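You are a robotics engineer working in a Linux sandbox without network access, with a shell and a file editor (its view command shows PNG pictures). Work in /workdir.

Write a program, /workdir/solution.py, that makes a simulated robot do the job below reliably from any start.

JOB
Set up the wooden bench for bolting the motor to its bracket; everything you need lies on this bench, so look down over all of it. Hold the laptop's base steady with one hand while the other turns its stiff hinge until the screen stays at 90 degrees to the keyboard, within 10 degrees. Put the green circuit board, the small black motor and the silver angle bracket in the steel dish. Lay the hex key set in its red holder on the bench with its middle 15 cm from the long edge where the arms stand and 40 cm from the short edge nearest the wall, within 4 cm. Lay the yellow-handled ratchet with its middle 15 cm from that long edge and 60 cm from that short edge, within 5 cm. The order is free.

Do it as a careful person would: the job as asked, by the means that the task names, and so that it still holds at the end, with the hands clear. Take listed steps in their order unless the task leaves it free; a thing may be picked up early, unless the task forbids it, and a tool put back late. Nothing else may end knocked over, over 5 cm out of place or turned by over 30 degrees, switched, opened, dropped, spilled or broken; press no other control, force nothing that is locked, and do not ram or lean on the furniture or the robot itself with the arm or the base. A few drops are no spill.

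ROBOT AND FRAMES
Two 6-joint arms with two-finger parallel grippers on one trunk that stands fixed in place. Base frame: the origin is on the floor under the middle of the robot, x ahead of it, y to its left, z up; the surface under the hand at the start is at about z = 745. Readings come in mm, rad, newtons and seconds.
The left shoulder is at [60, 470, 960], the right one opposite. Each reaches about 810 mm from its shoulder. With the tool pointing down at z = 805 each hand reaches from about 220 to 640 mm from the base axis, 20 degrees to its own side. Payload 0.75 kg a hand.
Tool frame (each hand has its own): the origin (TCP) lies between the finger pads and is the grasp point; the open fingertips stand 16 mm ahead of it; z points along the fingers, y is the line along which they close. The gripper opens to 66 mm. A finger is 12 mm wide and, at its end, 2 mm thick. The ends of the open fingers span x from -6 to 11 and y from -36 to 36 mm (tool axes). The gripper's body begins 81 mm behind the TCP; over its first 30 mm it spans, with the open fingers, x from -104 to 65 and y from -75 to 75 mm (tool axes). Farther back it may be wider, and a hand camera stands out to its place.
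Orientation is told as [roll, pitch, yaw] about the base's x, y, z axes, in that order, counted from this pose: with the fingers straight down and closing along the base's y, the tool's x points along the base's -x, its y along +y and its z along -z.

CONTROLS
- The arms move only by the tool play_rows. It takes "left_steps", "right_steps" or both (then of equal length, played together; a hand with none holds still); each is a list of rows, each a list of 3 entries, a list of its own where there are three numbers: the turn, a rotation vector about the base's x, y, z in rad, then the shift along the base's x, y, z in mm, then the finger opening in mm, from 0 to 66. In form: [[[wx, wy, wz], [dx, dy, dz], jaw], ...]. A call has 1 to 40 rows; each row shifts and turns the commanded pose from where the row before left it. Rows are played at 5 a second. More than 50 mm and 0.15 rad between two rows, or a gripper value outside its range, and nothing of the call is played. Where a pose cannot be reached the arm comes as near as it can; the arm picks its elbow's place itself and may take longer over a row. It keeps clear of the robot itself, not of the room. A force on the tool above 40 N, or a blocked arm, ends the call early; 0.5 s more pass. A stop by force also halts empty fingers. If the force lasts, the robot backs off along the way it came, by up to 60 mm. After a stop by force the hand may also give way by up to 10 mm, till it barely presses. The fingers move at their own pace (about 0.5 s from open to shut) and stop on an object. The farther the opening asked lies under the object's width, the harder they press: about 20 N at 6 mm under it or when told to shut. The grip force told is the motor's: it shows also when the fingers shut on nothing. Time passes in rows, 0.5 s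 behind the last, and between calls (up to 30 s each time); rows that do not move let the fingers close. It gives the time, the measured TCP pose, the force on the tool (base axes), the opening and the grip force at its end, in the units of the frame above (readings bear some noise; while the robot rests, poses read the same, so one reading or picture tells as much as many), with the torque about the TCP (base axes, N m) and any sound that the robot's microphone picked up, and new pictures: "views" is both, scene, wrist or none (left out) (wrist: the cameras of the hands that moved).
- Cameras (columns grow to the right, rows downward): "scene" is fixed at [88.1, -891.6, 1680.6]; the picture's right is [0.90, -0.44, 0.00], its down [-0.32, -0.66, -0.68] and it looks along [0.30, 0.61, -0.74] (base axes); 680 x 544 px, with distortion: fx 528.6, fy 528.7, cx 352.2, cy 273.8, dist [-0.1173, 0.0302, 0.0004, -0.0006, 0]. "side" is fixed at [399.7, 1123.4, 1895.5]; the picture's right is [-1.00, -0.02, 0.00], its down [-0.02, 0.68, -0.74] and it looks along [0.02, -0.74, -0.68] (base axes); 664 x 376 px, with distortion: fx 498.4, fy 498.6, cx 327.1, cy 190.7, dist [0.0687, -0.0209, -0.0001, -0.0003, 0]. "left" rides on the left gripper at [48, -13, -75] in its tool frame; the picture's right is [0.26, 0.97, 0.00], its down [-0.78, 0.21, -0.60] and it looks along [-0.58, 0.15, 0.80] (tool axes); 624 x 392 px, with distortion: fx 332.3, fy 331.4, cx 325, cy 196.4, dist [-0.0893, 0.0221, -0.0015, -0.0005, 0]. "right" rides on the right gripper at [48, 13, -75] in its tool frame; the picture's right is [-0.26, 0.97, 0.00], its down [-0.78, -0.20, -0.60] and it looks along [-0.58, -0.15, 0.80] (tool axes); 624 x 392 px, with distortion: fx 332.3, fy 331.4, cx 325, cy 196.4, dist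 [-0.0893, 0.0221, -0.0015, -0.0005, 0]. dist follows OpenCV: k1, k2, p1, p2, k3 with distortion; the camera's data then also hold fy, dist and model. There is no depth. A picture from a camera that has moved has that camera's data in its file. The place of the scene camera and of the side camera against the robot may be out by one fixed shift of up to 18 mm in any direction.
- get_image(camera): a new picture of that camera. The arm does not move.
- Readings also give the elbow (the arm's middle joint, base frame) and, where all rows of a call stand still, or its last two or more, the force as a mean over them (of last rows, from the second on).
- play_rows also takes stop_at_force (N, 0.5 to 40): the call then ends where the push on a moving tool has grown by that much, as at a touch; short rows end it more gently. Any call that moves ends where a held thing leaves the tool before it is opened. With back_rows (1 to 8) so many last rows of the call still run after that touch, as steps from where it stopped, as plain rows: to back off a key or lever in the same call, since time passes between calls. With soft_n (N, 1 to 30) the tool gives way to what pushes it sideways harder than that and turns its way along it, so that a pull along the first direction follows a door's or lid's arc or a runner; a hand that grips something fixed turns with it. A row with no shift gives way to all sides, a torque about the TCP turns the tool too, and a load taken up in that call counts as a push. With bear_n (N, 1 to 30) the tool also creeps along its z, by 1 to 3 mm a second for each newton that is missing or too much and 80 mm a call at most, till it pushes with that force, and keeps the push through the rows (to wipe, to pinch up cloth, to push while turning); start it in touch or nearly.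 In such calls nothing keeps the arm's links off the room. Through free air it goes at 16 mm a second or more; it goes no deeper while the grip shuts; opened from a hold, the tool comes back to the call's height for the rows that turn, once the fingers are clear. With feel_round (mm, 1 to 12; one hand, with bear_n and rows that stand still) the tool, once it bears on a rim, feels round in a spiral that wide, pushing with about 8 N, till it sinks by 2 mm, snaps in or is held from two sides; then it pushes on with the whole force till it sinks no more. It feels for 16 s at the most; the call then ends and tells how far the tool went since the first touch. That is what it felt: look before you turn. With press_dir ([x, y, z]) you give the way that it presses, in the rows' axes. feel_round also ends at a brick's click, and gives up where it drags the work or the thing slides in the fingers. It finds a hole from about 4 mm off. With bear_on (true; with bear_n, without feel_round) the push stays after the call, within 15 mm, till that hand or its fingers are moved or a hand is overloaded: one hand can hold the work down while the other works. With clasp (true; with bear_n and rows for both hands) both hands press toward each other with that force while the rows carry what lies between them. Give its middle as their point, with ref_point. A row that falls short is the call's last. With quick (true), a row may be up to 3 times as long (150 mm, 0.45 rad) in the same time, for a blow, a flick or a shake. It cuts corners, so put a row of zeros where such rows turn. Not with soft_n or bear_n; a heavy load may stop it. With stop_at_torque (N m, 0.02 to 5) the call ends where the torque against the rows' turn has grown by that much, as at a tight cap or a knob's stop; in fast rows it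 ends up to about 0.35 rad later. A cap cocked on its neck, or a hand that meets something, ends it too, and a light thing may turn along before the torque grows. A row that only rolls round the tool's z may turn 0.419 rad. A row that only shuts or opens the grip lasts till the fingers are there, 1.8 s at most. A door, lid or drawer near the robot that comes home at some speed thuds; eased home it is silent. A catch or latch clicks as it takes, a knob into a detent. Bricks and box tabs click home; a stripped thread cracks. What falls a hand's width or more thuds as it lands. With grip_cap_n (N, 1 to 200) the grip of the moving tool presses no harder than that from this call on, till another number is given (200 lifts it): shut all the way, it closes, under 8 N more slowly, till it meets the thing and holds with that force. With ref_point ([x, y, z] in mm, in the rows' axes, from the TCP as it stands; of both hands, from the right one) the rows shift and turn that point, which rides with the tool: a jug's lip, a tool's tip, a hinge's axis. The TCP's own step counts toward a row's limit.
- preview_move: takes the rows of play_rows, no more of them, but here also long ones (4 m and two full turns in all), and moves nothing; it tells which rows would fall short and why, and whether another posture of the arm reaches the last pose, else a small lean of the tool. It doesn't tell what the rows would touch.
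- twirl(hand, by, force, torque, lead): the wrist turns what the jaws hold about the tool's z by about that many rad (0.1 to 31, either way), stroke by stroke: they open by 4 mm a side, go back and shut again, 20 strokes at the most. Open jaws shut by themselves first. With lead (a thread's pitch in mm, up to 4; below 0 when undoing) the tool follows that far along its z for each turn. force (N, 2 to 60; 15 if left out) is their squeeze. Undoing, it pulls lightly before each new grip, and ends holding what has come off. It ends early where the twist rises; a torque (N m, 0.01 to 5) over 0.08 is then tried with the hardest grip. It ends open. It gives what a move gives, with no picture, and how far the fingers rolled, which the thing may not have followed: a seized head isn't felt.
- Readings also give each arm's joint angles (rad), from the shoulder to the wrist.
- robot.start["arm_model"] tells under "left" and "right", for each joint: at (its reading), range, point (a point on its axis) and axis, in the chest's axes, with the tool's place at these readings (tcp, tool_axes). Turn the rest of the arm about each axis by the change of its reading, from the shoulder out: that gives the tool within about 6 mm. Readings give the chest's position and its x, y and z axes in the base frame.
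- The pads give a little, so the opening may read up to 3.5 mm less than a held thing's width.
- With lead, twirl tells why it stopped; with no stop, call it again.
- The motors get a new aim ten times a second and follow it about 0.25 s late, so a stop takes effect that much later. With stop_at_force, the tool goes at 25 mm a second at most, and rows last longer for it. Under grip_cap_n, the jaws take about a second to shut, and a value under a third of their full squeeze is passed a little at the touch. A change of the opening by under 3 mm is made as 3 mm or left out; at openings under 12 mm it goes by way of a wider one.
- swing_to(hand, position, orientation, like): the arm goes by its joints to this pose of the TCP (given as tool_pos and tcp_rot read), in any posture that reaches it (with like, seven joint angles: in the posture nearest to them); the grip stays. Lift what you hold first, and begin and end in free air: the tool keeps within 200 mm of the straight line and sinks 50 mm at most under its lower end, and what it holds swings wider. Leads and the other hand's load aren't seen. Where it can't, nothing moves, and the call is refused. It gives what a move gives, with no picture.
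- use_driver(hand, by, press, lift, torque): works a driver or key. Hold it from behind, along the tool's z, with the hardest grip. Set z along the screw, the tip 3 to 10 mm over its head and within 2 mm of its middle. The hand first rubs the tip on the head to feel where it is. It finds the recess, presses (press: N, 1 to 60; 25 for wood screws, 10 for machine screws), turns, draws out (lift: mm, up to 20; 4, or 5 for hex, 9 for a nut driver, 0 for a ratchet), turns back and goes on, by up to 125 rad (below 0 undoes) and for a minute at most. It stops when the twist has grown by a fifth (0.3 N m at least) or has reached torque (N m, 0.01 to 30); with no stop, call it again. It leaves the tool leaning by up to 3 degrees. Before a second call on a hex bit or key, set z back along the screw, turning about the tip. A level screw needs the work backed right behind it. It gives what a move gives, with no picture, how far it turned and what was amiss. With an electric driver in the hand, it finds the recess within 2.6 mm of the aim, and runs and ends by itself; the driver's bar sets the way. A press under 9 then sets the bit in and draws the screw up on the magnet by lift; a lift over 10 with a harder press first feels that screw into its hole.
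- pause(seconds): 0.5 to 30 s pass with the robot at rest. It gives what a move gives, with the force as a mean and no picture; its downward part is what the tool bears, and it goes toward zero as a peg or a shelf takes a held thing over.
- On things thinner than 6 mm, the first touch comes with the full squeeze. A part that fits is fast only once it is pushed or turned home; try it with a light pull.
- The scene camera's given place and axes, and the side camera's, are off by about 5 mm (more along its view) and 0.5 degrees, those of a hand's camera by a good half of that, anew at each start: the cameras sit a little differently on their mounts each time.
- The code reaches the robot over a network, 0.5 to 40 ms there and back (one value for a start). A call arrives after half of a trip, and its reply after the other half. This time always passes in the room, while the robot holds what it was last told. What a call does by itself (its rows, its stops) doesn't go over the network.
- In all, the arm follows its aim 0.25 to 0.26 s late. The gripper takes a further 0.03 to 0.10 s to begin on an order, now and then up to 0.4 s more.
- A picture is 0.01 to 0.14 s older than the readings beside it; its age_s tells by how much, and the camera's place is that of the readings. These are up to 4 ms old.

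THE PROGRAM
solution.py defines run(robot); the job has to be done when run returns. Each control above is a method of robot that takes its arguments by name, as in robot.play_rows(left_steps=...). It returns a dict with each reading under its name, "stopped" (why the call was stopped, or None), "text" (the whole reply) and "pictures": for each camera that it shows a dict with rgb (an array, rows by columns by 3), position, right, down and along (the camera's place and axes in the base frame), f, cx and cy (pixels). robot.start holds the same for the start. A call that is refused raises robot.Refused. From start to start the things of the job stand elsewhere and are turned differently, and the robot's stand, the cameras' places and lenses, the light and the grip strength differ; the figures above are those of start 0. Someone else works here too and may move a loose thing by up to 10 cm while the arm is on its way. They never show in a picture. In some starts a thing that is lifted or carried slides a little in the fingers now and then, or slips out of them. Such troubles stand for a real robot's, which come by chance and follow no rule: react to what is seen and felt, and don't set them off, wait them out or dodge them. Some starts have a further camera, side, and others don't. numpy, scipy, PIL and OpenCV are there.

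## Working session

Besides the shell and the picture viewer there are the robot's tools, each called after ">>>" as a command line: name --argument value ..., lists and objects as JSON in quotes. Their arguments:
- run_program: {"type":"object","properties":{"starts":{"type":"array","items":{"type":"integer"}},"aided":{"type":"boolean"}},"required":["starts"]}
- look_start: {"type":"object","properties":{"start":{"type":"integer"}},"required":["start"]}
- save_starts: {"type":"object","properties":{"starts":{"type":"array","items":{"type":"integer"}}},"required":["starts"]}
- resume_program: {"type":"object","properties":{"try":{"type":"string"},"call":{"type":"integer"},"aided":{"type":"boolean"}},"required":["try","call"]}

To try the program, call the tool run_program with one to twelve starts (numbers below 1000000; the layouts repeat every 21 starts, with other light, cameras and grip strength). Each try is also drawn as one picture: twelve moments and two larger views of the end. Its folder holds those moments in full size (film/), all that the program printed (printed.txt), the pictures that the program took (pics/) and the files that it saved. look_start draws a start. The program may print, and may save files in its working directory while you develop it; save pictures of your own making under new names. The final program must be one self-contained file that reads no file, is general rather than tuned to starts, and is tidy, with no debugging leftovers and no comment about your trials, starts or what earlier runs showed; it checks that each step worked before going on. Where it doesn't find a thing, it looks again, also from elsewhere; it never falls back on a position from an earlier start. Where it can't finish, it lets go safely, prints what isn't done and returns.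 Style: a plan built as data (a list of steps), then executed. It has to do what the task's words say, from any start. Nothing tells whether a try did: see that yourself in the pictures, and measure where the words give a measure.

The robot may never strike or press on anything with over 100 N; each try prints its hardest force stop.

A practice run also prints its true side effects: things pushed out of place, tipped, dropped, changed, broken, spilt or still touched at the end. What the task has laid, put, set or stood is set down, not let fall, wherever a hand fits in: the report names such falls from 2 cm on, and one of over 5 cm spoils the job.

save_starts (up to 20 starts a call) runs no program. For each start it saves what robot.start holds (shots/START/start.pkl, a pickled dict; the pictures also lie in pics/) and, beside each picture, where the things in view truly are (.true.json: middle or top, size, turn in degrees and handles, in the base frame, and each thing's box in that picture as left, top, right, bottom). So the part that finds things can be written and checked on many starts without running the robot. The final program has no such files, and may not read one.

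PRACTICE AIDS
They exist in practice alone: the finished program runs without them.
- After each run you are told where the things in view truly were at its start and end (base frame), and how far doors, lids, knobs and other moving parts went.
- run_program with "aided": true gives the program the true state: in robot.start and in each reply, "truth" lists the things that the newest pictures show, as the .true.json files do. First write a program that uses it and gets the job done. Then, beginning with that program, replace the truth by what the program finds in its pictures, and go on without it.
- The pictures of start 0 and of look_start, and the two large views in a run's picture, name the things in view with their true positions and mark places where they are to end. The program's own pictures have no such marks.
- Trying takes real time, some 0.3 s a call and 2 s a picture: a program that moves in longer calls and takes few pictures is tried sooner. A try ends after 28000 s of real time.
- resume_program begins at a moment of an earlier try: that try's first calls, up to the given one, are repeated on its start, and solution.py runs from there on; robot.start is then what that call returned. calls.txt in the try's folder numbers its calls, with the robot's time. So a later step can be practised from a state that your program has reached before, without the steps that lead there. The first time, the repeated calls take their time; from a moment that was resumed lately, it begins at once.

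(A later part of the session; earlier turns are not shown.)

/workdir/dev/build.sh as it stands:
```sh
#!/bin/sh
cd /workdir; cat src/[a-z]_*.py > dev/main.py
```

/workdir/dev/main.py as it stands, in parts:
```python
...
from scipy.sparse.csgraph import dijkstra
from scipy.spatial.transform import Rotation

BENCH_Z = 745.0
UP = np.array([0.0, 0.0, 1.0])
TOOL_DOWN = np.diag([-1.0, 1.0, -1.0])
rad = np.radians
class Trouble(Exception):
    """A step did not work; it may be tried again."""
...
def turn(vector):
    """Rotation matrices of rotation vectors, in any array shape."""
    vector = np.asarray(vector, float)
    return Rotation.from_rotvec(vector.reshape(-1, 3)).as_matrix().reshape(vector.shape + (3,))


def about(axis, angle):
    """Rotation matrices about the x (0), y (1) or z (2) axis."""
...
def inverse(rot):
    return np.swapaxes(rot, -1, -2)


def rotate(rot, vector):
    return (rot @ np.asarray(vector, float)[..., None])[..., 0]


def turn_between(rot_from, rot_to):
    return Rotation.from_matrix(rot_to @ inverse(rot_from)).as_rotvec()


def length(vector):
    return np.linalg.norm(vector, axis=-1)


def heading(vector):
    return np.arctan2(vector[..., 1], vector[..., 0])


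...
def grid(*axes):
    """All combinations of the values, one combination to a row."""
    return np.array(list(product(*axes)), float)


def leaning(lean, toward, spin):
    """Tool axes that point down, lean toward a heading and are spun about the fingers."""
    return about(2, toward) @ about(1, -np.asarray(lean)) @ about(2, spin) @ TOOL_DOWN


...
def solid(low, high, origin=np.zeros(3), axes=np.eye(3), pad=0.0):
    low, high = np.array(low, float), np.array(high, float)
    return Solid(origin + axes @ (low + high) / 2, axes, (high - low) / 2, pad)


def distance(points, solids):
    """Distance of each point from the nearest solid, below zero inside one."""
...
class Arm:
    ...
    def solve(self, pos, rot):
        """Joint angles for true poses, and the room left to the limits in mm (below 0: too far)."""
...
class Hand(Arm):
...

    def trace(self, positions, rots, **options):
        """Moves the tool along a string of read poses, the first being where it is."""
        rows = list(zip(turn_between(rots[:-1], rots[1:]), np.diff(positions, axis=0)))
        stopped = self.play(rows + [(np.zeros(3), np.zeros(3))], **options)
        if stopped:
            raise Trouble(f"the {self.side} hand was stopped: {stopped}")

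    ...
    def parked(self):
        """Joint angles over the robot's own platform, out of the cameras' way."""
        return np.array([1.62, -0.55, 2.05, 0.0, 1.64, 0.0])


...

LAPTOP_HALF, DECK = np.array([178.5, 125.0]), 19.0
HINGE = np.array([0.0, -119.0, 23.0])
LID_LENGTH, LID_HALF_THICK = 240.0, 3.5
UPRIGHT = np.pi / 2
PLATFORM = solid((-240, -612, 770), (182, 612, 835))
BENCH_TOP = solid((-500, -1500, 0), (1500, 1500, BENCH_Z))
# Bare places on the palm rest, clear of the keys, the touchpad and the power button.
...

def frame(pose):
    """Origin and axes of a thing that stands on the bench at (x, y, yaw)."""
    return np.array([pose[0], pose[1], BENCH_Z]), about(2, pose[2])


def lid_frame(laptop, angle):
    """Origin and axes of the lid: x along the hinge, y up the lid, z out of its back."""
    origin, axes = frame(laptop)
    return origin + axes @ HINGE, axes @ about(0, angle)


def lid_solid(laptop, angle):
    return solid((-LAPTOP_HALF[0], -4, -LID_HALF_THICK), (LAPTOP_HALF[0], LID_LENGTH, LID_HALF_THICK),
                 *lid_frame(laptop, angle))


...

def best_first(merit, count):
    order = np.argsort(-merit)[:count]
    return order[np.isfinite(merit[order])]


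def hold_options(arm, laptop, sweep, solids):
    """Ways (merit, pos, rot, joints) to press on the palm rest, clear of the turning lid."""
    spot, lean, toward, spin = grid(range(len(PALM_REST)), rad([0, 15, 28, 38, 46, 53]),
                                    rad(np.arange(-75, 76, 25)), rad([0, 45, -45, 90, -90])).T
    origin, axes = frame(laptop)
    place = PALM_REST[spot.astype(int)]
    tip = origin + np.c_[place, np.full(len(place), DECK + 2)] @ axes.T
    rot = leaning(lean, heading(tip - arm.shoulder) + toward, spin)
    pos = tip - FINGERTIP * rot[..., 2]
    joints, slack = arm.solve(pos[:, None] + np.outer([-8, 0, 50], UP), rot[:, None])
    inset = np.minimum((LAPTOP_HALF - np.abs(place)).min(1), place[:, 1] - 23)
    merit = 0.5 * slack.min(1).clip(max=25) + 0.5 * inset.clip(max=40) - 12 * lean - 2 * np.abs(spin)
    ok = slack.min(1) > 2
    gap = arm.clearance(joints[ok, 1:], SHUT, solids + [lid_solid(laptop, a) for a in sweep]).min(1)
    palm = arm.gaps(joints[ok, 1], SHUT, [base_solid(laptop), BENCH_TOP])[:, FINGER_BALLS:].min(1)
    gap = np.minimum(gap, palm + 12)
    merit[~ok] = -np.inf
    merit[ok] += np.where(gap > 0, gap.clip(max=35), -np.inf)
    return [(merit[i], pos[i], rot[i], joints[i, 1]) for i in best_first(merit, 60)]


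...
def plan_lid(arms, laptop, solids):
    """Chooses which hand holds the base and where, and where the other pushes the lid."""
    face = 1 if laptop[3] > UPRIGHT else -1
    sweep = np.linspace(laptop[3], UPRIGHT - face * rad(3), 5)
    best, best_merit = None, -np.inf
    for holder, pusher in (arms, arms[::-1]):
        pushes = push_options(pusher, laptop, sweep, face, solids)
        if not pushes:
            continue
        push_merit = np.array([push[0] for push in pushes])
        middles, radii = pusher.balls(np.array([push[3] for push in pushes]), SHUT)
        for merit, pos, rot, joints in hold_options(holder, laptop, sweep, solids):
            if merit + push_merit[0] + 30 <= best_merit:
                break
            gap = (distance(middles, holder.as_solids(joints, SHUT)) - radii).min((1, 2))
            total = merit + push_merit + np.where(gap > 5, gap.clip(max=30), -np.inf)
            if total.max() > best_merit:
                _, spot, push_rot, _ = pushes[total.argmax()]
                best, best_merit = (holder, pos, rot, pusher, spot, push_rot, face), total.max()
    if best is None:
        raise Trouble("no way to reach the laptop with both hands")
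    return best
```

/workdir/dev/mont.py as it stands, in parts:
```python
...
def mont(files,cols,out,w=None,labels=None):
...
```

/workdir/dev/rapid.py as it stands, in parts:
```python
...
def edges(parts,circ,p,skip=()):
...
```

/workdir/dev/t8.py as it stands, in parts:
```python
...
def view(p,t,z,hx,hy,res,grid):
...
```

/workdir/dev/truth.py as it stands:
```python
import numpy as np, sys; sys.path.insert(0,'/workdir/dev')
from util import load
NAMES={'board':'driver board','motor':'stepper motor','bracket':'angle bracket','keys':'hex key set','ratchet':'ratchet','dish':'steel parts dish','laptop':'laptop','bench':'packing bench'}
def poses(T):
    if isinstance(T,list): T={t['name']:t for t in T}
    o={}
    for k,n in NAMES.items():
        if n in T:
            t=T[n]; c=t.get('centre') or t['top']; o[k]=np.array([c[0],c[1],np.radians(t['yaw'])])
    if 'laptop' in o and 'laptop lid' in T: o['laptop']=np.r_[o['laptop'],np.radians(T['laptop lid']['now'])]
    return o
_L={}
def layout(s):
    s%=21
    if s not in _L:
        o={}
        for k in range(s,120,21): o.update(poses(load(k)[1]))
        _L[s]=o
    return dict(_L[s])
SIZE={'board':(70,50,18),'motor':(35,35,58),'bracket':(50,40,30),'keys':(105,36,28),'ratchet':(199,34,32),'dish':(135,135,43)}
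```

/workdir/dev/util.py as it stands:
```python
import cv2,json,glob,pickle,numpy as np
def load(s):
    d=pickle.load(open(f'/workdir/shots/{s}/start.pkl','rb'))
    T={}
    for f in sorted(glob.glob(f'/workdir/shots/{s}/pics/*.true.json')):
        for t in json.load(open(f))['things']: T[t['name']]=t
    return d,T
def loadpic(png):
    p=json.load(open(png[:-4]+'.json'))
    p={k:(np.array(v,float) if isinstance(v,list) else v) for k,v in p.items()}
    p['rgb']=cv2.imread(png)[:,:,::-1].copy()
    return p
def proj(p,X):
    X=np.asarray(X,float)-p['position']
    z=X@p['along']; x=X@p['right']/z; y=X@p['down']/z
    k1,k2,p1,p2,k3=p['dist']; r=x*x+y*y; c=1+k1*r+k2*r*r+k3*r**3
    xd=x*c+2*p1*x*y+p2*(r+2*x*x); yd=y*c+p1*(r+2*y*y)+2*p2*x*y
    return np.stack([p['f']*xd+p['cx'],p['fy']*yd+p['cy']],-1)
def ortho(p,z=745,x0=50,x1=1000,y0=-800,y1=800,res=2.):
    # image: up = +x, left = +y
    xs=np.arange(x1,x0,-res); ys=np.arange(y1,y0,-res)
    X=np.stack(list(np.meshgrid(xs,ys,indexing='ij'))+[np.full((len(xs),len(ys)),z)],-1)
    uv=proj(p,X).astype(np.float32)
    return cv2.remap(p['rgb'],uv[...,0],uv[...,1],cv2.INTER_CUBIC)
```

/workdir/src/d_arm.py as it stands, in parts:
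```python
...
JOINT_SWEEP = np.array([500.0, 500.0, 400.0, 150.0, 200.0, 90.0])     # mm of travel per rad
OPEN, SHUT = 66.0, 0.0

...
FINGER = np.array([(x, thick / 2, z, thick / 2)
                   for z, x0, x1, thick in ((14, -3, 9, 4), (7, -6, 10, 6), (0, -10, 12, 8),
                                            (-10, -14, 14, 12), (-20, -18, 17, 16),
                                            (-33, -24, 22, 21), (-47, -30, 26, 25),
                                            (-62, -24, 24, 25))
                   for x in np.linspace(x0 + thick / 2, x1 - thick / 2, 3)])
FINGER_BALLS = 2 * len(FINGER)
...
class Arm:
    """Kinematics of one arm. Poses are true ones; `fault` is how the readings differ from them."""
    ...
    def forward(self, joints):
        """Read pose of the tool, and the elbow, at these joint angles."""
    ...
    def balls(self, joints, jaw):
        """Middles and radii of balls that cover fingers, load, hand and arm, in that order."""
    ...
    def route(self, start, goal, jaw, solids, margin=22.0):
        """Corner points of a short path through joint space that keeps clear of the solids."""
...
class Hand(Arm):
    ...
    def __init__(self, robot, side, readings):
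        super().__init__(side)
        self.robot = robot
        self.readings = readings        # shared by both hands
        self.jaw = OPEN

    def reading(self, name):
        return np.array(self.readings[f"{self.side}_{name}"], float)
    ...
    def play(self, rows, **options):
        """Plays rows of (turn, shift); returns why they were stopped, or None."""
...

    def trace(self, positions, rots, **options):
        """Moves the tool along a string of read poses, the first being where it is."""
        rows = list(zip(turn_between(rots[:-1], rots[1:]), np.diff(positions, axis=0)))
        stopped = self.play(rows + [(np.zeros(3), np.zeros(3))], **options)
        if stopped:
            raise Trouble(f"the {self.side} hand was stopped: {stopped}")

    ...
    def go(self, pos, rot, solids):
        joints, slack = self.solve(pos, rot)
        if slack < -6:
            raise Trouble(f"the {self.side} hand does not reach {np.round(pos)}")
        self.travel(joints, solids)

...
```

View /workdir/dev/m.png

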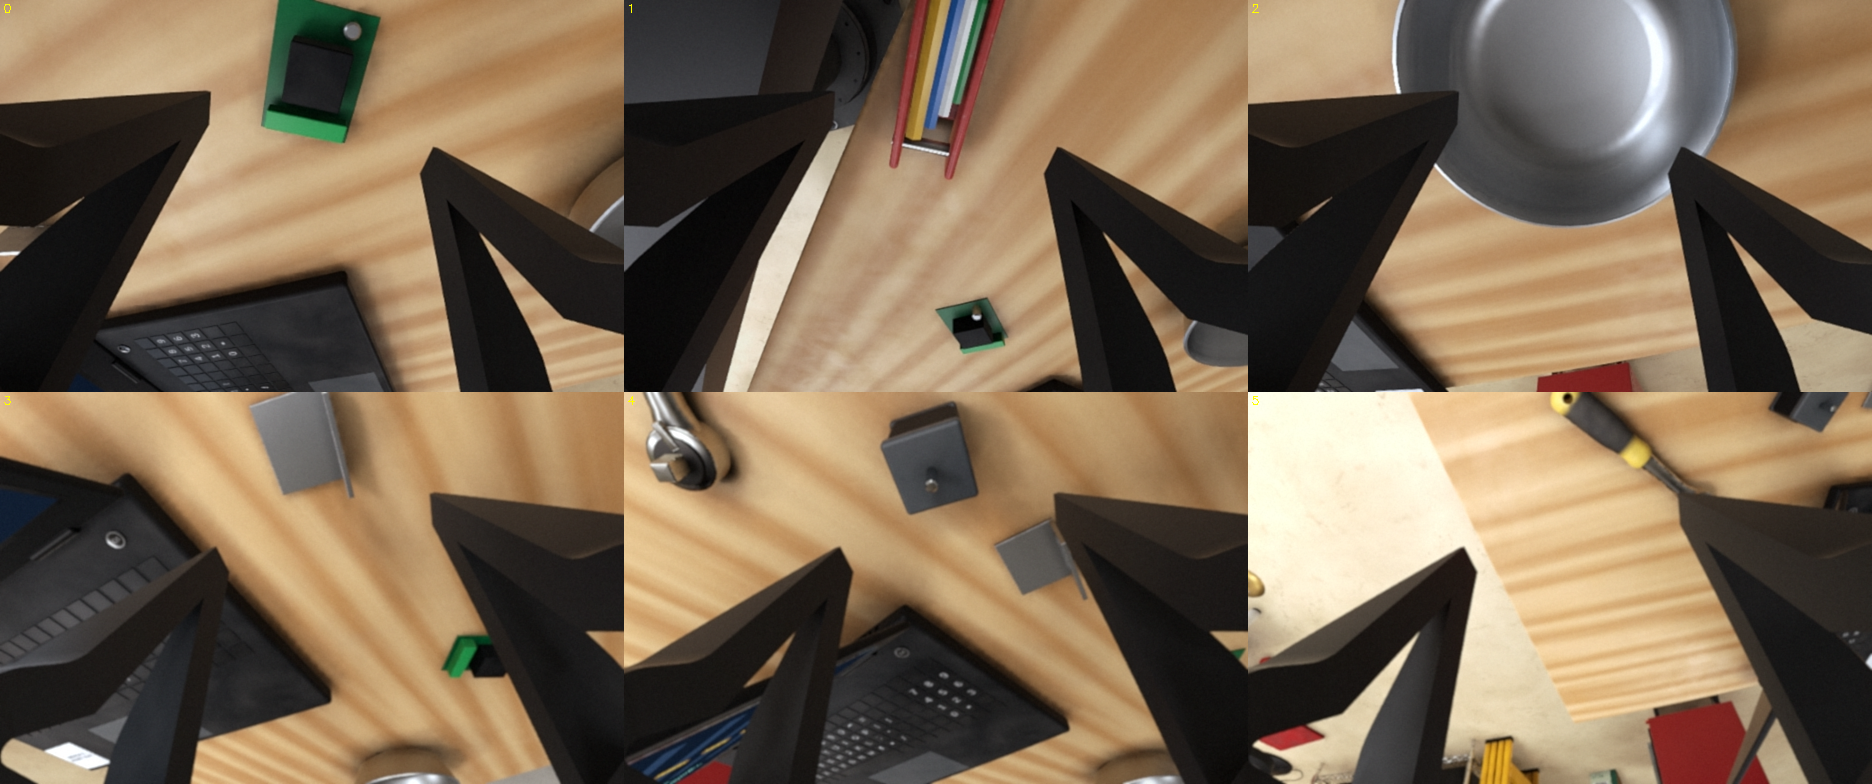

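```bash
cd /workdir; python3 - <<'E'
import re
s=open('src/a_base.py').read()
s=s.replace("from scipy.spatial.transform import Rotation","from scipy.spatial import ConvexHull\nfrom scipy.spatial.transform import Rotation")
s=s.replace('''def leaning(''','''def best_first(merit, count):
    order = np.argsort(-merit)[:count]
    return order[np.isfinite(merit[order])]


def leaning(''')
open('src/a_base.py','w').write(s)
E
cat > src/b_shapes.py <<'E'
# ------------------------------------------------------------------ the shapes of things

WOOD, DARK, METAL, GREEN, RED, YELLOW, BLUE, WHITE, MIXED, FLOOR = range(10)
LAPTOP_HALF, DECK = np.array([178.5, 125.0]), 19.0
HINGE = np.array([0.0, -119.0, 23.0])
LID_LENGTH, LID_HALF_THICK = 240.0, 3.5
BENCH_HALF = np.array([325.0, 525.0])
DISH_FLOOR, DISH_RIM = (48.0, 5.0), (70.5, 42.5)        # radius and height
X, Y, LIFT, YAW, LID = range(5)                         # the entries of a thing's pose


class Part:
    """A convex piece of a thing and the colour that it shows."""

    def __init__(self, colour, corners, on_lid=False):
        self.colour, self.corners, self.on_lid = colour, corners, on_lid
        hull = ConvexHull(corners)
        self.planes = np.unique(hull.equations.round(4), axis=0)
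        pairs = [(np.delete(hull.simplices[face], k), (face, other))
                 for face, others in enumerate(hull.neighbors) for k, other in enumerate(others)
                 if face < other and hull.equations[face, :3] @ hull.equations[other, :3] < 0.9999]
        self.edges = corners[np.array([ends for ends, _ in pairs])]
        self.edge_planes = hull.equations[np.array([faces for _, faces in pairs])]

    def edge_points(self, spacing, chosen=slice(None)):
        """Points spread along the edges, and each one's direction."""
        start, end = np.moveaxis(self.edges[chosen], 1, 0)
        counts = (length(end - start) / spacing).astype(int) + 1
        edge = np.repeat(np.arange(len(counts)), counts)
        share = (np.arange(len(edge)) - (np.cumsum(counts) - counts)[edge] + 0.5) / counts[edge]
        along = (end - start)[edge]
        return start[edge] + share[:, None] * along, along / length(along)[:, None]

    def edges_seen(self, eye):
        """Which edges are outlines or sharp creases for an eye at this place."""
        facing = self.edge_planes[..., :3] @ eye + self.edge_planes[..., 3] > 0
        sharp = (self.edge_planes[:, 0, :3] * self.edge_planes[:, 1, :3]).sum(1) < 0.6
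        return facing.any(1) & (sharp | ~facing.all(1))

    def hides(self, points, eye):
        at_point = points @ self.planes[:, :3].T + self.planes[:, 3] + 0.3
        at_eye = self.planes[:, :3] @ eye + self.planes[:, 3] + 0.3
        crossing = at_point / (at_point - at_eye + 1e-9)
        enters = np.where(at_point > 0, np.where(at_eye < 0, crossing, 2), 0).max(1)
        return enters < np.where(at_eye > 0, crossing, 1).min(1, where=at_point <= 0, initial=1)


def block(colour, xs, ys, zs, on_lid=False):
    return Part(colour, grid(xs, ys, zs), on_lid)


def rod(colour, middle, *sections, axis=2, sides=12):
    """A round piece along an axis, from its sections (radius, place along the axis)."""
    rings = [about(2, np.arange(sides) * 2 * np.pi / sides) @ [radius, 0, place]
             for radius, place in sections]
    return Part(colour, np.roll(np.vstack(rings), axis + 1, 1) + middle)


# Where a thing is taken: the point between the pads, the heading of the closing line, the width
# there, and the height of the fingertips over the thing's foot.
Grip = namedtuple("Grip", "point closing width tips")
Shape = namedtuple("Shape", "name parts grips")

BENCH = Shape("bench", [block(WOOD, (-325, 325), (-525, 525), (-30, 0))], [])
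PLATFORM = Shape("platform", [block(DARK, (-240, 182), (-610, 610), (28, 88))], [])
LAPTOP = Shape("laptop", [
    block(DARK, (-178.5, 178.5), (-125, 125), (0, DECK)),
    block(WHITE, (125, 176), (53, 116), (DECK, DECK + 0.5)),
    block(DARK, (-178.5, 178.5), (-4, LID_LENGTH), (-LID_HALF_THICK, LID_HALF_THICK), True),
    block(BLUE, (-168, 168), (25, 228), (-LID_HALF_THICK - 0.5, -LID_HALF_THICK), True)], [])
DISH = Shape("dish", [rod(METAL, 0, (50, 0), DISH_RIM, sides=36)], [])
BOARD = Shape("circuit board", [
    block(GREEN, (-35, 35), (-25, 25), (0, 1.6)),
    block(DARK, (-18, 12), (-15, 15), (1.6, 17.6)),
    block(GREEN, (21, 31), (-22, 22), (1.6, 12)),
    rod(MIXED, (-27, 12, 0), (4, 1.6), (4, 13), sides=8)], [Grip((-2, 0, 12), 90, 30, 5.5)])
MOTOR = Shape("motor", [
    block(DARK, (-17.5, 17.5), (-17.5, 17.5), (0, 37)),
    rod(MIXED, 0, (2.5, 37), (2.5, 58), sides=6)],
    [Grip((0, 0, 24), 0, 35, 12), Grip((0, 0, 24), 90, 35, 12)])
BRACKET = Shape("angle bracket", [
    block(METAL, (-25, 25), (-20, 17.5), (0, 3)),
    block(METAL, (-25, 25), (17.5, 20), (0, 30))], [Grip((0, 18.7, 20), 90, 2.5, 10)])
HEX_KEYS = Shape("hex key set", [
    block(RED, (-52, 52), (11, 17), (0, 27)),
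    block(RED, (-52, 52), (-19, -13), (0, 27)),
    block(MIXED, (-44, 44), (-13, 11), (4, 24))], [Grip((0, -1, 16), 90, 36, 6)])
RATCHET = Shape("ratchet", [
    rod(YELLOW, (0, 0, 13), (9, -99), (13, -92), (13, -80), axis=0),
    rod(DARK, (0, 0, 13), (13, -80), (13, -19), axis=0),
    rod(YELLOW, (0, 0, 13), (13, -19), (12, -2), (9, 5), axis=0),
    rod(MIXED, (0, 0, 13), (7.5, 5), (7.5, 67), axis=0),
    rod(MIXED, (82, 0, 0), (16.5, 2), (16.5, 20))], [Grip((-8, 0, 13), 90, 26, 4)])


def frame(pose):
    """Origin and axes of a thing that stands at this pose, or at each of these poses."""
    return pose[..., :3] + BENCH_Z * UP, about(2, pose[..., YAW])


def lid_frame(laptop, angle):
    """Origin and axes of the lid: x along the hinge, y up the lid, z out of its back."""
    origin, axes = frame(laptop)
    return origin + axes @ HINGE, axes @ about(0, angle)


class Thing:
    """A shape at a pose."""

    def __init__(self, shape, pose=(0, 0, 0, 0, 0)):
        self.shape, self.pose = shape, np.array(pose, float)

    def frame_of(self, part, pose=None):
        pose = self.pose if pose is None else pose
        return lid_frame(pose, pose[LID]) if part.on_lid else frame(pose)

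    def points(self, spacing):
        """Points along all edges, in the thing's own axes."""
        return np.vstack([part.edge_points(spacing)[0] for part in self.shape.parts])

    def solids(self):
        if self.shape is DISH:
            return self.dish_solids()
        return [solid(part.corners.min(0), part.corners.max(0), *self.frame_of(part))
                for part in self.shape.parts]

    def dish_solids(self):
        origin, _ = frame(self.pose)
        wall = np.subtract(DISH_RIM, DISH_FLOOR)
        return [solid((0, -15, -2), (length(wall), 15, 0), origin + about(2, angle) @ np.insert(DISH_FLOOR, 1, 0),
                      about(2, angle) @ about(1, -heading(wall))) for angle in np.arange(16) * np.pi / 8]


E
cat > src/c_view.py <<'E'
# ------------------------------------------------------------------ fitting shapes to pictures

class View:
    """A picture and its camera. `pose` turns and shifts the camera from where it was told to be."""

    def __init__(self, picture, pivot=None, plane=np.eye(3), pose=np.zeros(6)):
        self.picture = picture
        self.position = np.array(picture["position"], float)
        self.axes = np.array([picture["right"], picture["down"], picture["along"]], float).T
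        self.pivot = self.position if pivot is None else pivot
        self.plane, self.pose = plane, np.array(pose, float)
        self.blind = np.zeros(picture["rgb"].shape[:2], np.uint8)     # where the robot shows

    def camera(self, pose=None):
        pose = self.pose if pose is None else pose
        twist = turn(self.plane @ pose[:3])
        return self.pivot + twist @ (self.position - self.pivot) + self.plane @ pose[3:], twist @ self.axes

    def project(self, points, pose=None):
        """Pixels of points; those behind or far beside the camera land outside the picture."""
        eye, axes = self.camera(pose)
        local = (points - eye) @ axes
        flat = local[..., :2] / np.maximum(local[..., 2:], 0.3 * length(local)[..., None])
        x, y = flat[..., 0], flat[..., 1]
        square = np.minimum(x * x + y * y, 1.6)
        k1, k2, p1, p2, k3 = self.picture["dist"]
        gain = 1 + square * (k1 + square * (k2 + square * k3))
        return np.stack([
            self.picture["cx"] + self.picture["f"] * (x * gain + 2 * p1 * x * y + p2 * (square + 2 * x * x)),
            self.picture["cy"] + self.picture["fy"] * (y * gain + 2 * p2 * x * y + p1 * (square + 2 * y * y))], -1)

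    @staticmethod
    def sample(image, pixels, outside=0):
        pixels = np.float32(pixels).reshape(len(pixels), -1, 2)
        return cv2.remap(image, pixels, None, cv2.INTER_LINEAR, borderValue=(outside,) * 4)

    def shows(self, pixels):
        return self.sample(self.blind, pixels, 1).reshape(pixels.shape[:-1]) == 0

    @cached_property
    def tones(self):
        return cv2.GaussianBlur(np.sqrt(np.float32(self.picture["rgb"])), (0, 0), 0.8)


class Outline:
    """The edges of one thing that one view should show, and where the picture has them."""

    def __init__(self, view, thing, things):
        self.view, self.thing = view, thing
        eye, _ = view.camera()
        pieces = []
        for part in thing.shape.parts:
            origin, axes = thing.frame_of(part)
            spacing = max(5 * length(eye - origin) / view.picture["f"], np.ptp(part.corners) / 45)
            points, along = part.edge_points(spacing, part.edges_seen((eye - origin) @ axes))
            pieces.append(np.c_[points, along, np.full(len(points), part.on_lid)])
        self.marks = np.vstack(pieces)
        self.marks = self.marks[view.shows(view.project(self.world(thing.pose)))] if len(self.marks) else self.marks
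        points = self.world(thing.pose)
        free = np.ones(len(points), bool)
        for other in things:
            for part in other.shape.parts:
                origin, axes = other.frame_of(part)
                free &= ~part.hides((points - origin) @ axes, (eye - origin) @ axes)
        self.marks = self.marks[free]
        self.pixels = view.project(points[free])
        along = view.project(self.world(thing.pose, 0.5)) - self.pixels
        self.across = along[:, ::-1] * [1, -1] / (length(along)[:, None] + 1e-9)

    def world(self, pose, ahead=0.0):
        local = self.marks[:, :3] + ahead * self.marks[:, 3:6]
        (origin, axes), (hinge, lid) = frame(pose), lid_frame(pose, pose[LID])
        return np.where(self.marks[:, 6:] > 0, hinge + local @ lid.T, origin + local @ axes.T)

    def match(self, reach, shift=0):
        """Takes, across each mark, the strongest edge that lies near."""
        steps = np.arange(-reach - 1, reach + 1.1, 0.5)
        pixels = (self.pixels + shift)[:, None] + steps[:, None] * self.across[:, None]
        tones, shown = self.view.sample(self.view.tones, pixels), self.view.shows(pixels)
        rise = length(tones[:, 4:] - tones[:, :-4]) * (shown[:, 4:] & shown[:, :-4])
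        peak = rise[:, 1:-1] * (rise[:, 1:-1] >= np.maximum(rise[:, 2:], rise[:, :-2]))
        best = (np.sqrt(peak) * np.exp(-0.7 * (steps[3:-3] / reach) ** 2)).argmax(1)
        rows = np.arange(len(best))
        before, top, after = (rise[rows, best + k] for k in range(3))
        between = (0.25 * (before - after) / np.minimum(before - 2 * top + after, -1e-3)).clip(-0.25, 0.25)
        self.found = pixels[rows, best + 3] + between[:, None] * self.across
        self.trust = ((peak[rows, best] - 0.5) / 1.5).clip(0, 1)

    def misses(self, view_pose, thing_pose):
        return ((self.view.project(self.world(thing_pose), view_pose) - self.found) * self.across).sum(1)

    def hits(self):
        """For each mark, how surely the picture has an edge just there."""
        self.match(3)
        return self.trust * (np.abs(self.misses(self.view.pose, self.thing.pose)) < 1.5)


def outlines(views, things, among):
    every = [Outline(view, thing, among) for view in views for thing in things]
    return [outline for outline in every if len(outline.marks)]


def adjust(views, things, among, loose, reaches, shift=0):
    """Moves the views and things in `loose`, each entry by about its spread, till the edges fit."""
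    start = {item: item.pose.copy() for item in loose}
    entries = [(item, k) for item, spread in loose.items() for k in np.flatnonzero(spread)]
    spreads = np.array([loose[item][k] for item, k in entries], float)
    for reach in reaches:
        gone = np.array([item.pose[k] - start[item][k] for item, k in entries]) / spreads
        slopes, misses, trust = [np.zeros((0, len(entries)))], [[]], [[]]
        for outline in outlines(views, things, among):
            outline.match(reach, shift)
            poses = {outline.view: outline.view.pose, outline.thing: outline.thing.pose}
            misses.append(outline.misses(*poses.values()))
            slopes.append(np.zeros((len(outline.marks), len(entries))))
            trust.append(outline.trust)
            for column, (item, k) in enumerate(entries):
                if item in poses:
                    nudged = item.pose + 1e-3 * spreads[column] * (np.arange(len(item.pose)) == k)
                    slopes[-1][:, column] = 1e3 * (outline.misses(*{**poses, item: nudged}.values()) - misses[-1])
        slopes, misses, trust = np.vstack(slopes), np.hstack(misses), np.hstack(trust)
        weights = trust / 4
        for _ in range(5):
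            step = -np.linalg.solve(slopes.T * weights @ slopes + np.eye(len(entries)),
                                    slopes.T * weights @ misses + gone)
            weights = trust / 4 / (1 + ((misses + slopes @ step) / (reach / 4)) ** 2)
        for (item, k), change in zip(entries, step * spreads):
            item.pose[k] += change
        shift = 0


E
python3 - <<'E'
s=open('/workdir/src/e_lid.py').read()
a=s.index('LAPTOP_HALF, DECK'); b=s.index('UPRIGHT = ')
s=s[:a]+s[b:]
s=s.replace('PLATFORM = solid((-240, -612, 770), (182, 612, 835))\n','')
a=s.index('def frame(pose)'); b=s.index('def lid_solid'); s=s[:a]+s[b:]
a=s.index('def best_first'); b=s.index('def hold_options'); s=s[:a]+s[b:]
s=s.replace('laptop[3]','laptop[LID]')
open('/workdir/src/e_lid.py','w').write(s)
E
cat > dev/tr.py <<'E'
import sys; sys.path.insert(0,'/workdir/dev')
from main import *
import truth as _t, pickle, glob
from util import load, loadpic
from mont import mont
np.set_printoptions(precision=1,suppress=True,linewidth=200,threshold=60)
SH={'board':BOARD,'motor':MOTOR,'bracket':BRACKET,'keys':HEX_KEYS,'ratchet':RATCHET,'dish':DISH,'laptop':LAPTOP,'bench':BENCH}
def tothings(P):
    return {k:Thing(SH[k],[p[0],p[1],0,p[2]+(np.pi/2 if k=='bench' else 0),p[3] if len(p)>3 else 0]) for k,p in P.items()}
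def true(s):
    T=tothings(_t.layout(s)); T['platform']=Thing(PLATFORM); return T
def which(robot):
    T=_t.poses(robot.start['truth'])
    return min(range(21),key=lambda s:sum(length(_t.layout(s)[k][:2]-T[k][:2]) for k in T if k in _t.layout(s)))
def draw(v,things,k=1,blind=True):
    im=cv2.resize(v.picture['rgb'][:,:,::-1],None,fx=k,fy=k,interpolation=cv2.INTER_CUBIC)
    if blind:
        c=cv2.findContours(cv2.resize(v.blind,None,fx=k,fy=k,interpolation=0),cv2.RETR_LIST,cv2.CHAIN_APPROX_SIMPLE)[0]; cv2.drawContours(im,c,-1,(255,128,0),1)
    for o in outlines([v],things,things):
        for u,h in zip(o.pixels,o.hits()): cv2.circle(im,(int((u[0]+.5)*k),int((u[1]+.5)*k)),1 if k>1 else 0,(255,255,0) if h>.3 else (255,0,255),-1)
    return im
E
sh dev/build.sh; cat > dev/v1.py <<'E'
from tr import *
import time
from scipy.optimize import least_squares
CAM=[.01]*3+[10]*3
V=[]
for s in range(0,42):
    d,_=load(s); T=true(s); th=[t for k,t in T.items() if k!='platform']
    for c in('scene','side'):
        v=View(d['pictures'][c]); adjust([v],th,list(T.values()),{v:CAM},(12,9,6,4,3,3))
        h=np.hstack([o.hits() for o in outlines([v],th,list(T.values()))]).mean()
        V.append((s,c,v,T,h))
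print(np.array([x[4] for x in V]).round(2).tolist())
P=np.array([x[2].pose for x in V]); print('std',np.degrees(P[:,:3].std(0)),P[:,3:].std(0))
import main
dims=np.array([-240,182,-610,610,28,88.])
for reach in(6,4,3,3):
    A=[];b=[];w=[]
    sh=Shape('p',[block(DARK,dims[:2],dims[2:4],dims[4:])],[])
    for s,c,v,T,h in V:
        if h<.4: continue
        t=Thing(sh); o=Outline(v,t,[t]+[x for k,x in T.items() if k!='platform'])
        if not len(o.marks): continue
        o.match(reach); m0=o.marks.copy(); r=o.misses(v.pose,t.pose); J=[]
        for i in range(6):
            o.marks=m0.copy(); o.marks[np.abs(m0[:,i//2]-dims[i])<1e-6,i//2]+=1; J.append(o.misses(v.pose,t.pose)-r)
        A.append(np.array(J).T); b.append(r); w.append(o.trust)
    A,b,w=np.vstack(A),np.hstack(b),np.hstack(w); x=np.zeros(6)
    for _ in range(8):
        ww=w/(1+((b+A@x)/.8)**2); x=-np.linalg.solve(A.T*ww@A,A.T*ww@b)
    dims+=x; print(dims)
ims=[]
for s,c,v,T,h in V[2:18:2][:3]:
    T['platform']=Thing(sh); ims.append(draw(v,list(T.values())))
mont(ims,3,'dev/m.png')
pickle.dump([(s,c,v.pose,h) for s,c,v,T,h in V],open('dev/fixedcams.pkl','wb'))
E
time python3 dev/v1.py 2>&1 | tail
```

```text
[0.5899999737739563, 0.7400000095367432, 0.7400000095367432, 0.7799999713897705, 0.6700000166893005, 0.6499999761581421, 0.8100000023841858, 0.6399999856948853, 0.8299999833106995, 0.7400000095367432, 0.7599999904632568, 0.7200000286102295, 0.5799999833106995, 0.75, 0.6399999856948853, 0.6700000166893005, 0.7900000214576721, 0.6000000238418579, 0.7699999809265137, 0.7099999785423279, 0.699999988079071, 0.75, 0.6800000071525574, 0.7599999904632568, 0.8199999928474426, 0.8500000238418579, 0.7599999904632568, 0.7200000286102295, 0.7200000286102295, 0.7599999904632568, 0.6399999856948853, 0.5199999809265137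, 0.7699999809265137, 0.6800000071525574, 0.6899999976158142, 0.75, 0.6700000166893005, 0.8199999928474426, 0.7400000095367432, 0.7799999713897705, 0.800000011920929, 0.699999988079071, 0.7699999809265137, 0.6700000166893005, 0.6000000238418579, 0.75, 0.699999988079071, 0.7300000190734863, 0.8399999737739563, 0.75, 0.75, 0.7799999713897705, 0.75, 0.7099999785423279, 0.7200000286102295, 0.6800000071525574, 0.6700000166893005, 0.5799999833106995, 0.7699999809265137, 0.6800000071525574, 0.7699999809265137, 0.6800000071525574, 0.6600000262260437, 0.8100000023841858, 0.75, 0.5199999809265137, 0.8100000023841858, 0.8399999737739563, 0.699999988079071, 0.699999988079071, 0.7300000190734863, 0.7300000190734863, 0.7099999785423279, 0.75, 0.800000011920929, 0.7900000214576721, 0.7099999785423279, 0.800000011920929, 0.7200000286102295, 0.7300000190734863, 0.7300000190734863, 0.800000011920929, 0.7900000214576721, 0.699999988079071]
std [0.3 0.3 0.3] [7.5 6.9 6. ]
[-241.5  176.9 -603.1  604.1   28.8   91. ]
[-241.3  176.5 -602.8  603.8   28.3   91.2]
[-241.3  176.5 -602.8  603.7   28.2   91.2]
[-241.3  176.5 -602.8  603.7   28.2   91.2]
real	0m33.031s
user	0m28.052s
sys	0m4.946s
```

View /workdir/dev/m.png

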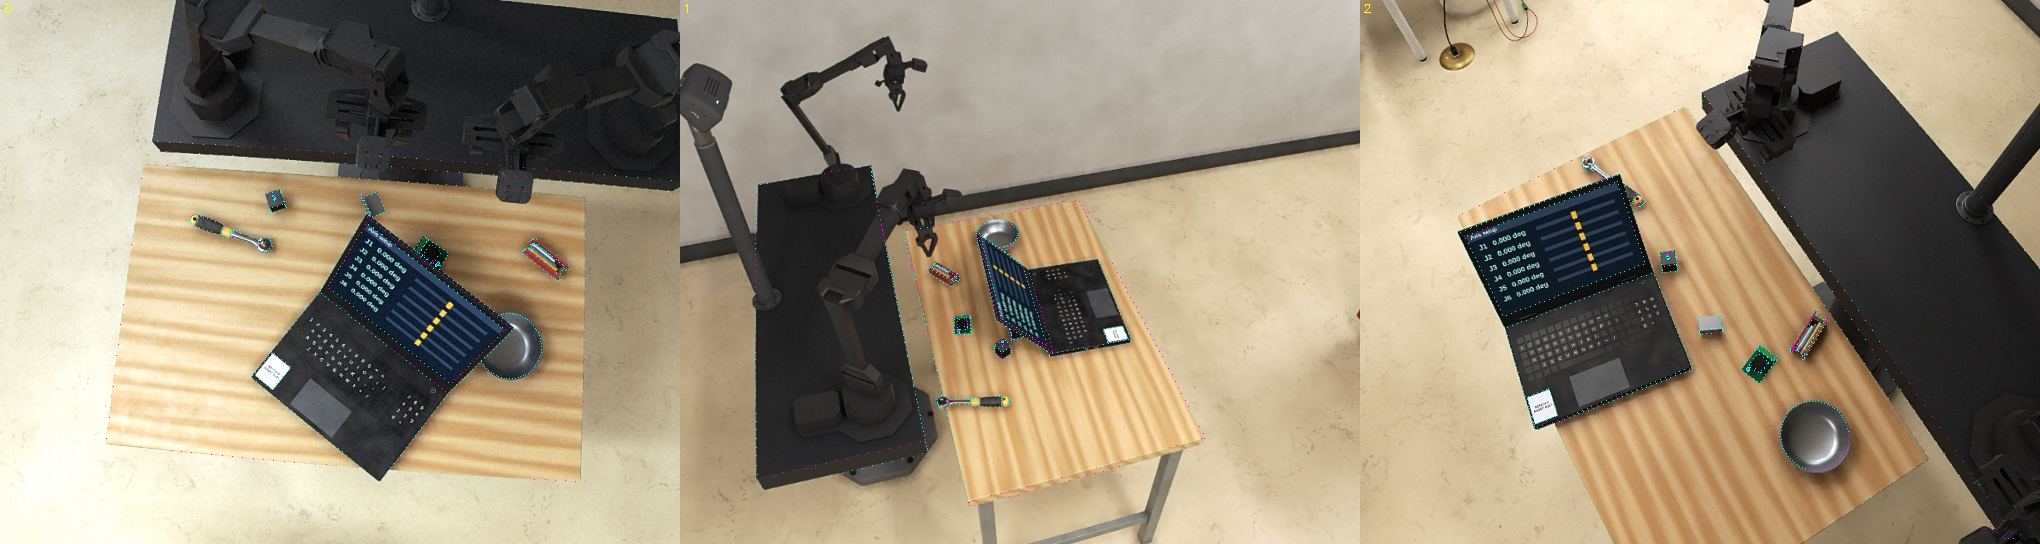

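```bash
cd /workdir; python3 - <<'E'
s=open('src/b_shapes.py').read()
s=s.replace("block(DARK, (-240, 182), (-610, 610), (28, 88))","block(DARK, (-241.3, 176.5), (-603.3, 603.3), (28, 91))")
open('src/b_shapes.py','w').write(s)
s=open('src/d_arm.py').read()
s=s.replace("OPEN, SHUT = 66.0, 0.0","JOINT_PLAY = np.array([3, 16, 10, 3, 6, 3]) / 1000     # a moving joint trails its aim by this\nOPEN, SHUT = 66.0, 0.0")
s=s.replace("        self.jaw = OPEN\n","        self.jaw = OPEN\n        self.lag = np.zeros(6)          # how far each joint's aim lies from its reading\n")
a=s.index('    def trace('); b=s.index('    def go(')
s=s[:a]+'''    def trace(self, corners, pace, pressing=False, **options):
        """Moves through these joint angles, `pace` mm a row, aiming ahead of each joint's play."""
        path = [self.joints]
        for corner in corners:
            count = 2 + int(np.abs(corner - path[-1]) @ JOINT_SWEEP / 6)
            path.extend(np.linspace(path[-1], corner, count)[1:])
        lags = [self.lag]
        for step in np.diff(path, axis=0):
            most = np.maximum(JOINT_PLAY, lags[-1] * np.sign(step))
            ahead = np.minimum(lags[-1] * np.sign(step) + 10 * np.abs(step), most)
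            lags.append(np.where(step == 0, lags[-1], ahead * np.sign(step)))
        aims = np.add(path, lags)
        pos, rot, _ = self.forward(aims)
        rows = np.r_[0, np.cumsum(np.maximum(length(np.diff(pos, axis=0)) / pace,
                                             length(turn_between(rot[:-1], rot[1:])) / 0.13) + 1e-6)]
        marks = np.linspace(0, rows[-1], int(rows[-1]) + 2)
        marks = np.r_[0, marks[1] / 3, marks[1:-1], marks[-1] - marks[1] / 3, marks[-1], marks[-1]]
        pos, rot, _ = self.forward(np.transpose([np.interp(marks, rows, aim) for aim in aims.T]))
        stopped = self.play(zip(turn_between(rot[:-1], rot[1:]), np.diff(pos, axis=0)), **options)
        self.lag = np.zeros(6) if stopped else aims[-1] - self.joints
        if not pressing:
            self.lag = self.lag.clip(-JOINT_PLAY, JOINT_PLAY)
        if stopped:
            raise Trouble(f"the {self.side} hand was stopped: {stopped}")

    def line(self, pos, rot=None, pace=14.0, **options):
        """Moves straight to a true pose."""
        here, axes = self.pose
        twist = np.zeros(3) if rot is None else turn_between(axes, rot)
        share = np.linspace(0, 1, 2 + int(length(pos - here) / 15 + length(twist) / 0.1))[1:, None]
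        joints, slack = self.solve(here + share * (pos - here), turn(share * twist) @ axes)
        if slack[-1] < -15:
            raise Trouble(f"the {self.side} hand does not reach {np.round(pos)}")
        self.trace(joints, pace, **options)

    def settle(self, pos, rot, within=1.8):
        """Takes up what the soft joints leave of a move."""
        for _ in range(4):
            if length(self.pose[0] - pos) < within:
                return
            self.line(pos, rot)

    def travel(self, joints, solids):
        """Goes to these joint angles by a clear way, more slowly with a load."""
        corners = self.route(self.joints, joints, max(self.jaw, self.width), solids)
        self.trace(corners[1:], 24.0 if len(self.load) else 40.0)

'''+s[b:]
open('src/d_arm.py','w').write(s)
E
cat > src/f_moves.py <<'E'
# ------------------------------------------------------------------ planning to move a thing

LOOK = np.array([28.0, 0.0, -85.0])     # tool axes: from here the hand's camera sees the grasp point
HOVER = np.array([0.0, 0.0, -38.0])
RAISE = 42.0
# Poses in the dish: the board and the bracket side by side, the motor on the bracket's foot.
PACKING = {BOARD.name: (0, -17, 6, 0), BRACKET.name: (-2, 26, 7, 0), MOTOR.name: (-2, 20, 10, 0)}

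Grasp = namedtuple("Grasp", "pos rot width merit")
Move = namedtuple("Move", "hand grasp place final")


def grasps(shape):
    """All ways to take a thing, as arrays in its own axes."""
    which, flip, lean, roll = grid(range(len(shape.grips)), (0, np.pi),
                                   rad([0, 14, -14, 27, -27, 40, -40]), rad([0, 12, -12])).T
    point, closing, width, tips = (np.array(entry)[which.astype(int)] for entry in zip(*shape.grips))
    rot = about(2, rad(closing - 90) + flip) @ about(1, lean) @ about(0, roll) @ TOOL_DOWN
    lowest = (rot[:, 2, ::2] @ FINGER[:, :3:2].T - FINGER[:, 3]).min(1) - np.abs(roll) * (width + 20) / 2
    slide = (tips - lowest - point[:, 2]) / rot[:, 2, 2]
    return Grasp(point + slide[:, None] * rot[..., 2], rot, width, -14 * lean ** 2 - 120 * np.abs(roll))


def tool_at(pose, grasp):
    origin, axes = frame(pose)
    return origin + rotate(axes, grasp.pos), axes @ grasp.rot


def opening(width, taking):
    return min(OPEN, width + (26 if taking else 12))


def comfort(gap):
    """Merit of a clearance: it rises fast at first, and a touch rules a choice out."""
    return np.where(gap > 0, -45 * np.exp(-gap.clip(0) / 9), -np.inf)


def rate(arm, shape, poses, solids, taking, wanted=True):
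    """Merit of each grasp (columns) for taking a thing at, or putting it to, each pose (rows)."""
    ways = grasps(shape)
    pos, rot = tool_at(poses[:, None], ways)
    raised = pos + UP * (RAISE + np.where(poses[:, None, LIFT:YAW] > 0, 25, 0))
    stations = [pos, raised] + [pos + rot @ step for step in (HOVER, LOOK)[:1 + taking]]
    joints, slack = arm.solve(np.stack(stations, 2), rot[:, :, None])
    slack = slack.min(2)
    ok = (slack > 0) & wanted
    middles, radii = arm.balls(joints[ok], opening(ways.width.max(), taking))
    gap = (distance(middles, solids) - radii).min((1, 2))
    above = (middles[..., 2] - radii)[..., FINGER_BALLS:].min((1, 2)) - BENCH_Z
    merit = np.full(ok.shape, -np.inf)
    merit[ok] = comfort(np.minimum(gap, above)) - 14 * np.exp(-slack[ok] / 12)
    return merit + ways.merit / 2


def room_for(shape, poses, bench, solids):
    """Merit of bench poses by their distance from other things and from the bench's edges."""
    origin, axes = frame(poses)
    points = origin[:, None] + Thing(shape).points(25) @ inverse(axes)
    middle, edges = frame(bench.pose)
    inside = (BENCH_HALF - np.abs((points - middle) @ edges)[..., :2]).min(2)
    return comfort((np.minimum(distance(points, solids), inside).min(1) - 6) / 1.5)


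def bench_poses(spots, turns):
    spot, yaw = grid(range(len(spots)), np.arange(turns) * 2 * np.pi / turns).T
    return np.c_[spots[spot.astype(int)], 0 * yaw, yaw, 0 * yaw]


def packed(shape, middle, yaws):
    """The thing's poses in the dish, with the whole packing turned by each of these angles."""
    offset = rotate(about(2, yaws), PACKING[shape.name][:3])
    return np.c_[offset + [*middle, 0], yaws + PACKING[shape.name][3], 0 * yaws]


def plan_move(arms, thing, places, place_merit, bench, solids):
    """The next move that takes a thing to one of the places, or else to where a hand can."""
    def best(merits, poses, final):
        side, row, column = np.unravel_index(np.argmax(merits), merits.shape)
        return Move(arms[side], Grasp(*(entry[column] for entry in grasps(shape))), poses[row], final)

    def rates(poses, taking, wanted):
        return np.array([rate(arm, shape, poses, solids, taking, np.isfinite(one))
                         for arm, one in zip(arms, wanted)]) + wanted

    shape = thing.shape
    take = rates(thing.pose[None], True, np.zeros((len(arms), 1, 1)))
    put = rates(places, False, np.tile(place_merit[:, None], (len(arms), 1, 1)))
    direct = take + put
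    if direct.max() < take.max() + put.max() - 22:
        spots = bench_poses(grid(np.arange(240, 441, 28), np.arange(-140, 141, 28)), 12)
        room = room_for(shape, spots, bench, solids)
        spots, room = spots[room > -15], room[room > -15]
        first = rates(spots, False, take + room[:, None])
        second = rates(spots, True, put.max(1, keepdims=True) + 0 * room[:, None]).max((0, 2))
        if len(spots) and (first + second[:, None]).max() - 20 > direct.max():
            return best(first + second[:, None], spots, False)
    if not np.isfinite(direct.max()):
        raise Trouble(f"no way to reach the {shape.name} and its place")
    return best(direct, places, True)


E
sh dev/build.sh; cat > dev/p1.py <<'E'
from tr import *
import time
A=[Arm('left'),Arm('right')]
for s in map(int,sys.argv[1:]) if sys.argv[1:] else range(21):
    T=true(s); T['laptop'].pose[LID]=np.pi/2; out=[]; t0=time.time(); yaws=np.arange(24)*np.pi/12; mid=T['dish'].pose[:2]
    for k in('board','bracket','motor','keys','ratchet'):
        th=T[k]; so=[x for n,t in T.items() if n not in(k,'bench') for x in t.solids()]
        if k=='board':
            pl=packed(th.shape,mid,yaws); pm=sum(np.max([rate(a,sh,packed(sh,mid,yaws),so,False).max(1) for a in A],0) for sh in(BRACKET,MOTOR))
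        elif k in('bracket','motor'):
            y=T['board'].pose[YAW]+(np.arange(4)*np.pi/2 if k=='motor' else np.zeros(1)); pl=packed(th.shape,mid,np.array([T['board'].pose[YAW]])).repeat(len(y),0); pl[:,YAW]=y; pm=0*y
        else:
            o,ax=frame(T['bench'].pose); g=(o+ax@[-175,525-(400 if k=='keys' else 600),0])[:2]
            pl=bench_poses(g+grid((0,-12,12),(0,-12,12)),24); pm=room_for(th.shape,pl,T['bench'],so)-.5*length(pl[:,:2]-g)
        txt=k[:3]+':'
        for leg in range(3):
            try: m=plan_move(A,th,pl,pm,T['bench'],so)
            except Trouble as e: txt+='FAIL'; break
            G=grasps(th.shape); c=np.abs(G.rot-m.grasp.rot).sum((1,2)).argmin()
            a=rate(m.hand,th.shape,th.pose[None],so,True)[0,c]; b=rate(m.hand,th.shape,m.place[None],so,False)[0,c]
            txt+=f"{m.hand.side[0].upper()}{np.degrees(np.arccos(-m.grasp.rot[2,2])):.0f}{'r' if abs(m.grasp.rot[2,1])>.05 else ''}({a:.0f},{b:.0f})"
            th.pose=m.place.copy()
            if m.final: break
        out.append(txt)
    print(s,' '.join(out),f'{time.time()-t0:.0f}s')
E
timeout 570 python3 dev/p1.py 2>&1 | tail -22
```

```text
(no output)
```

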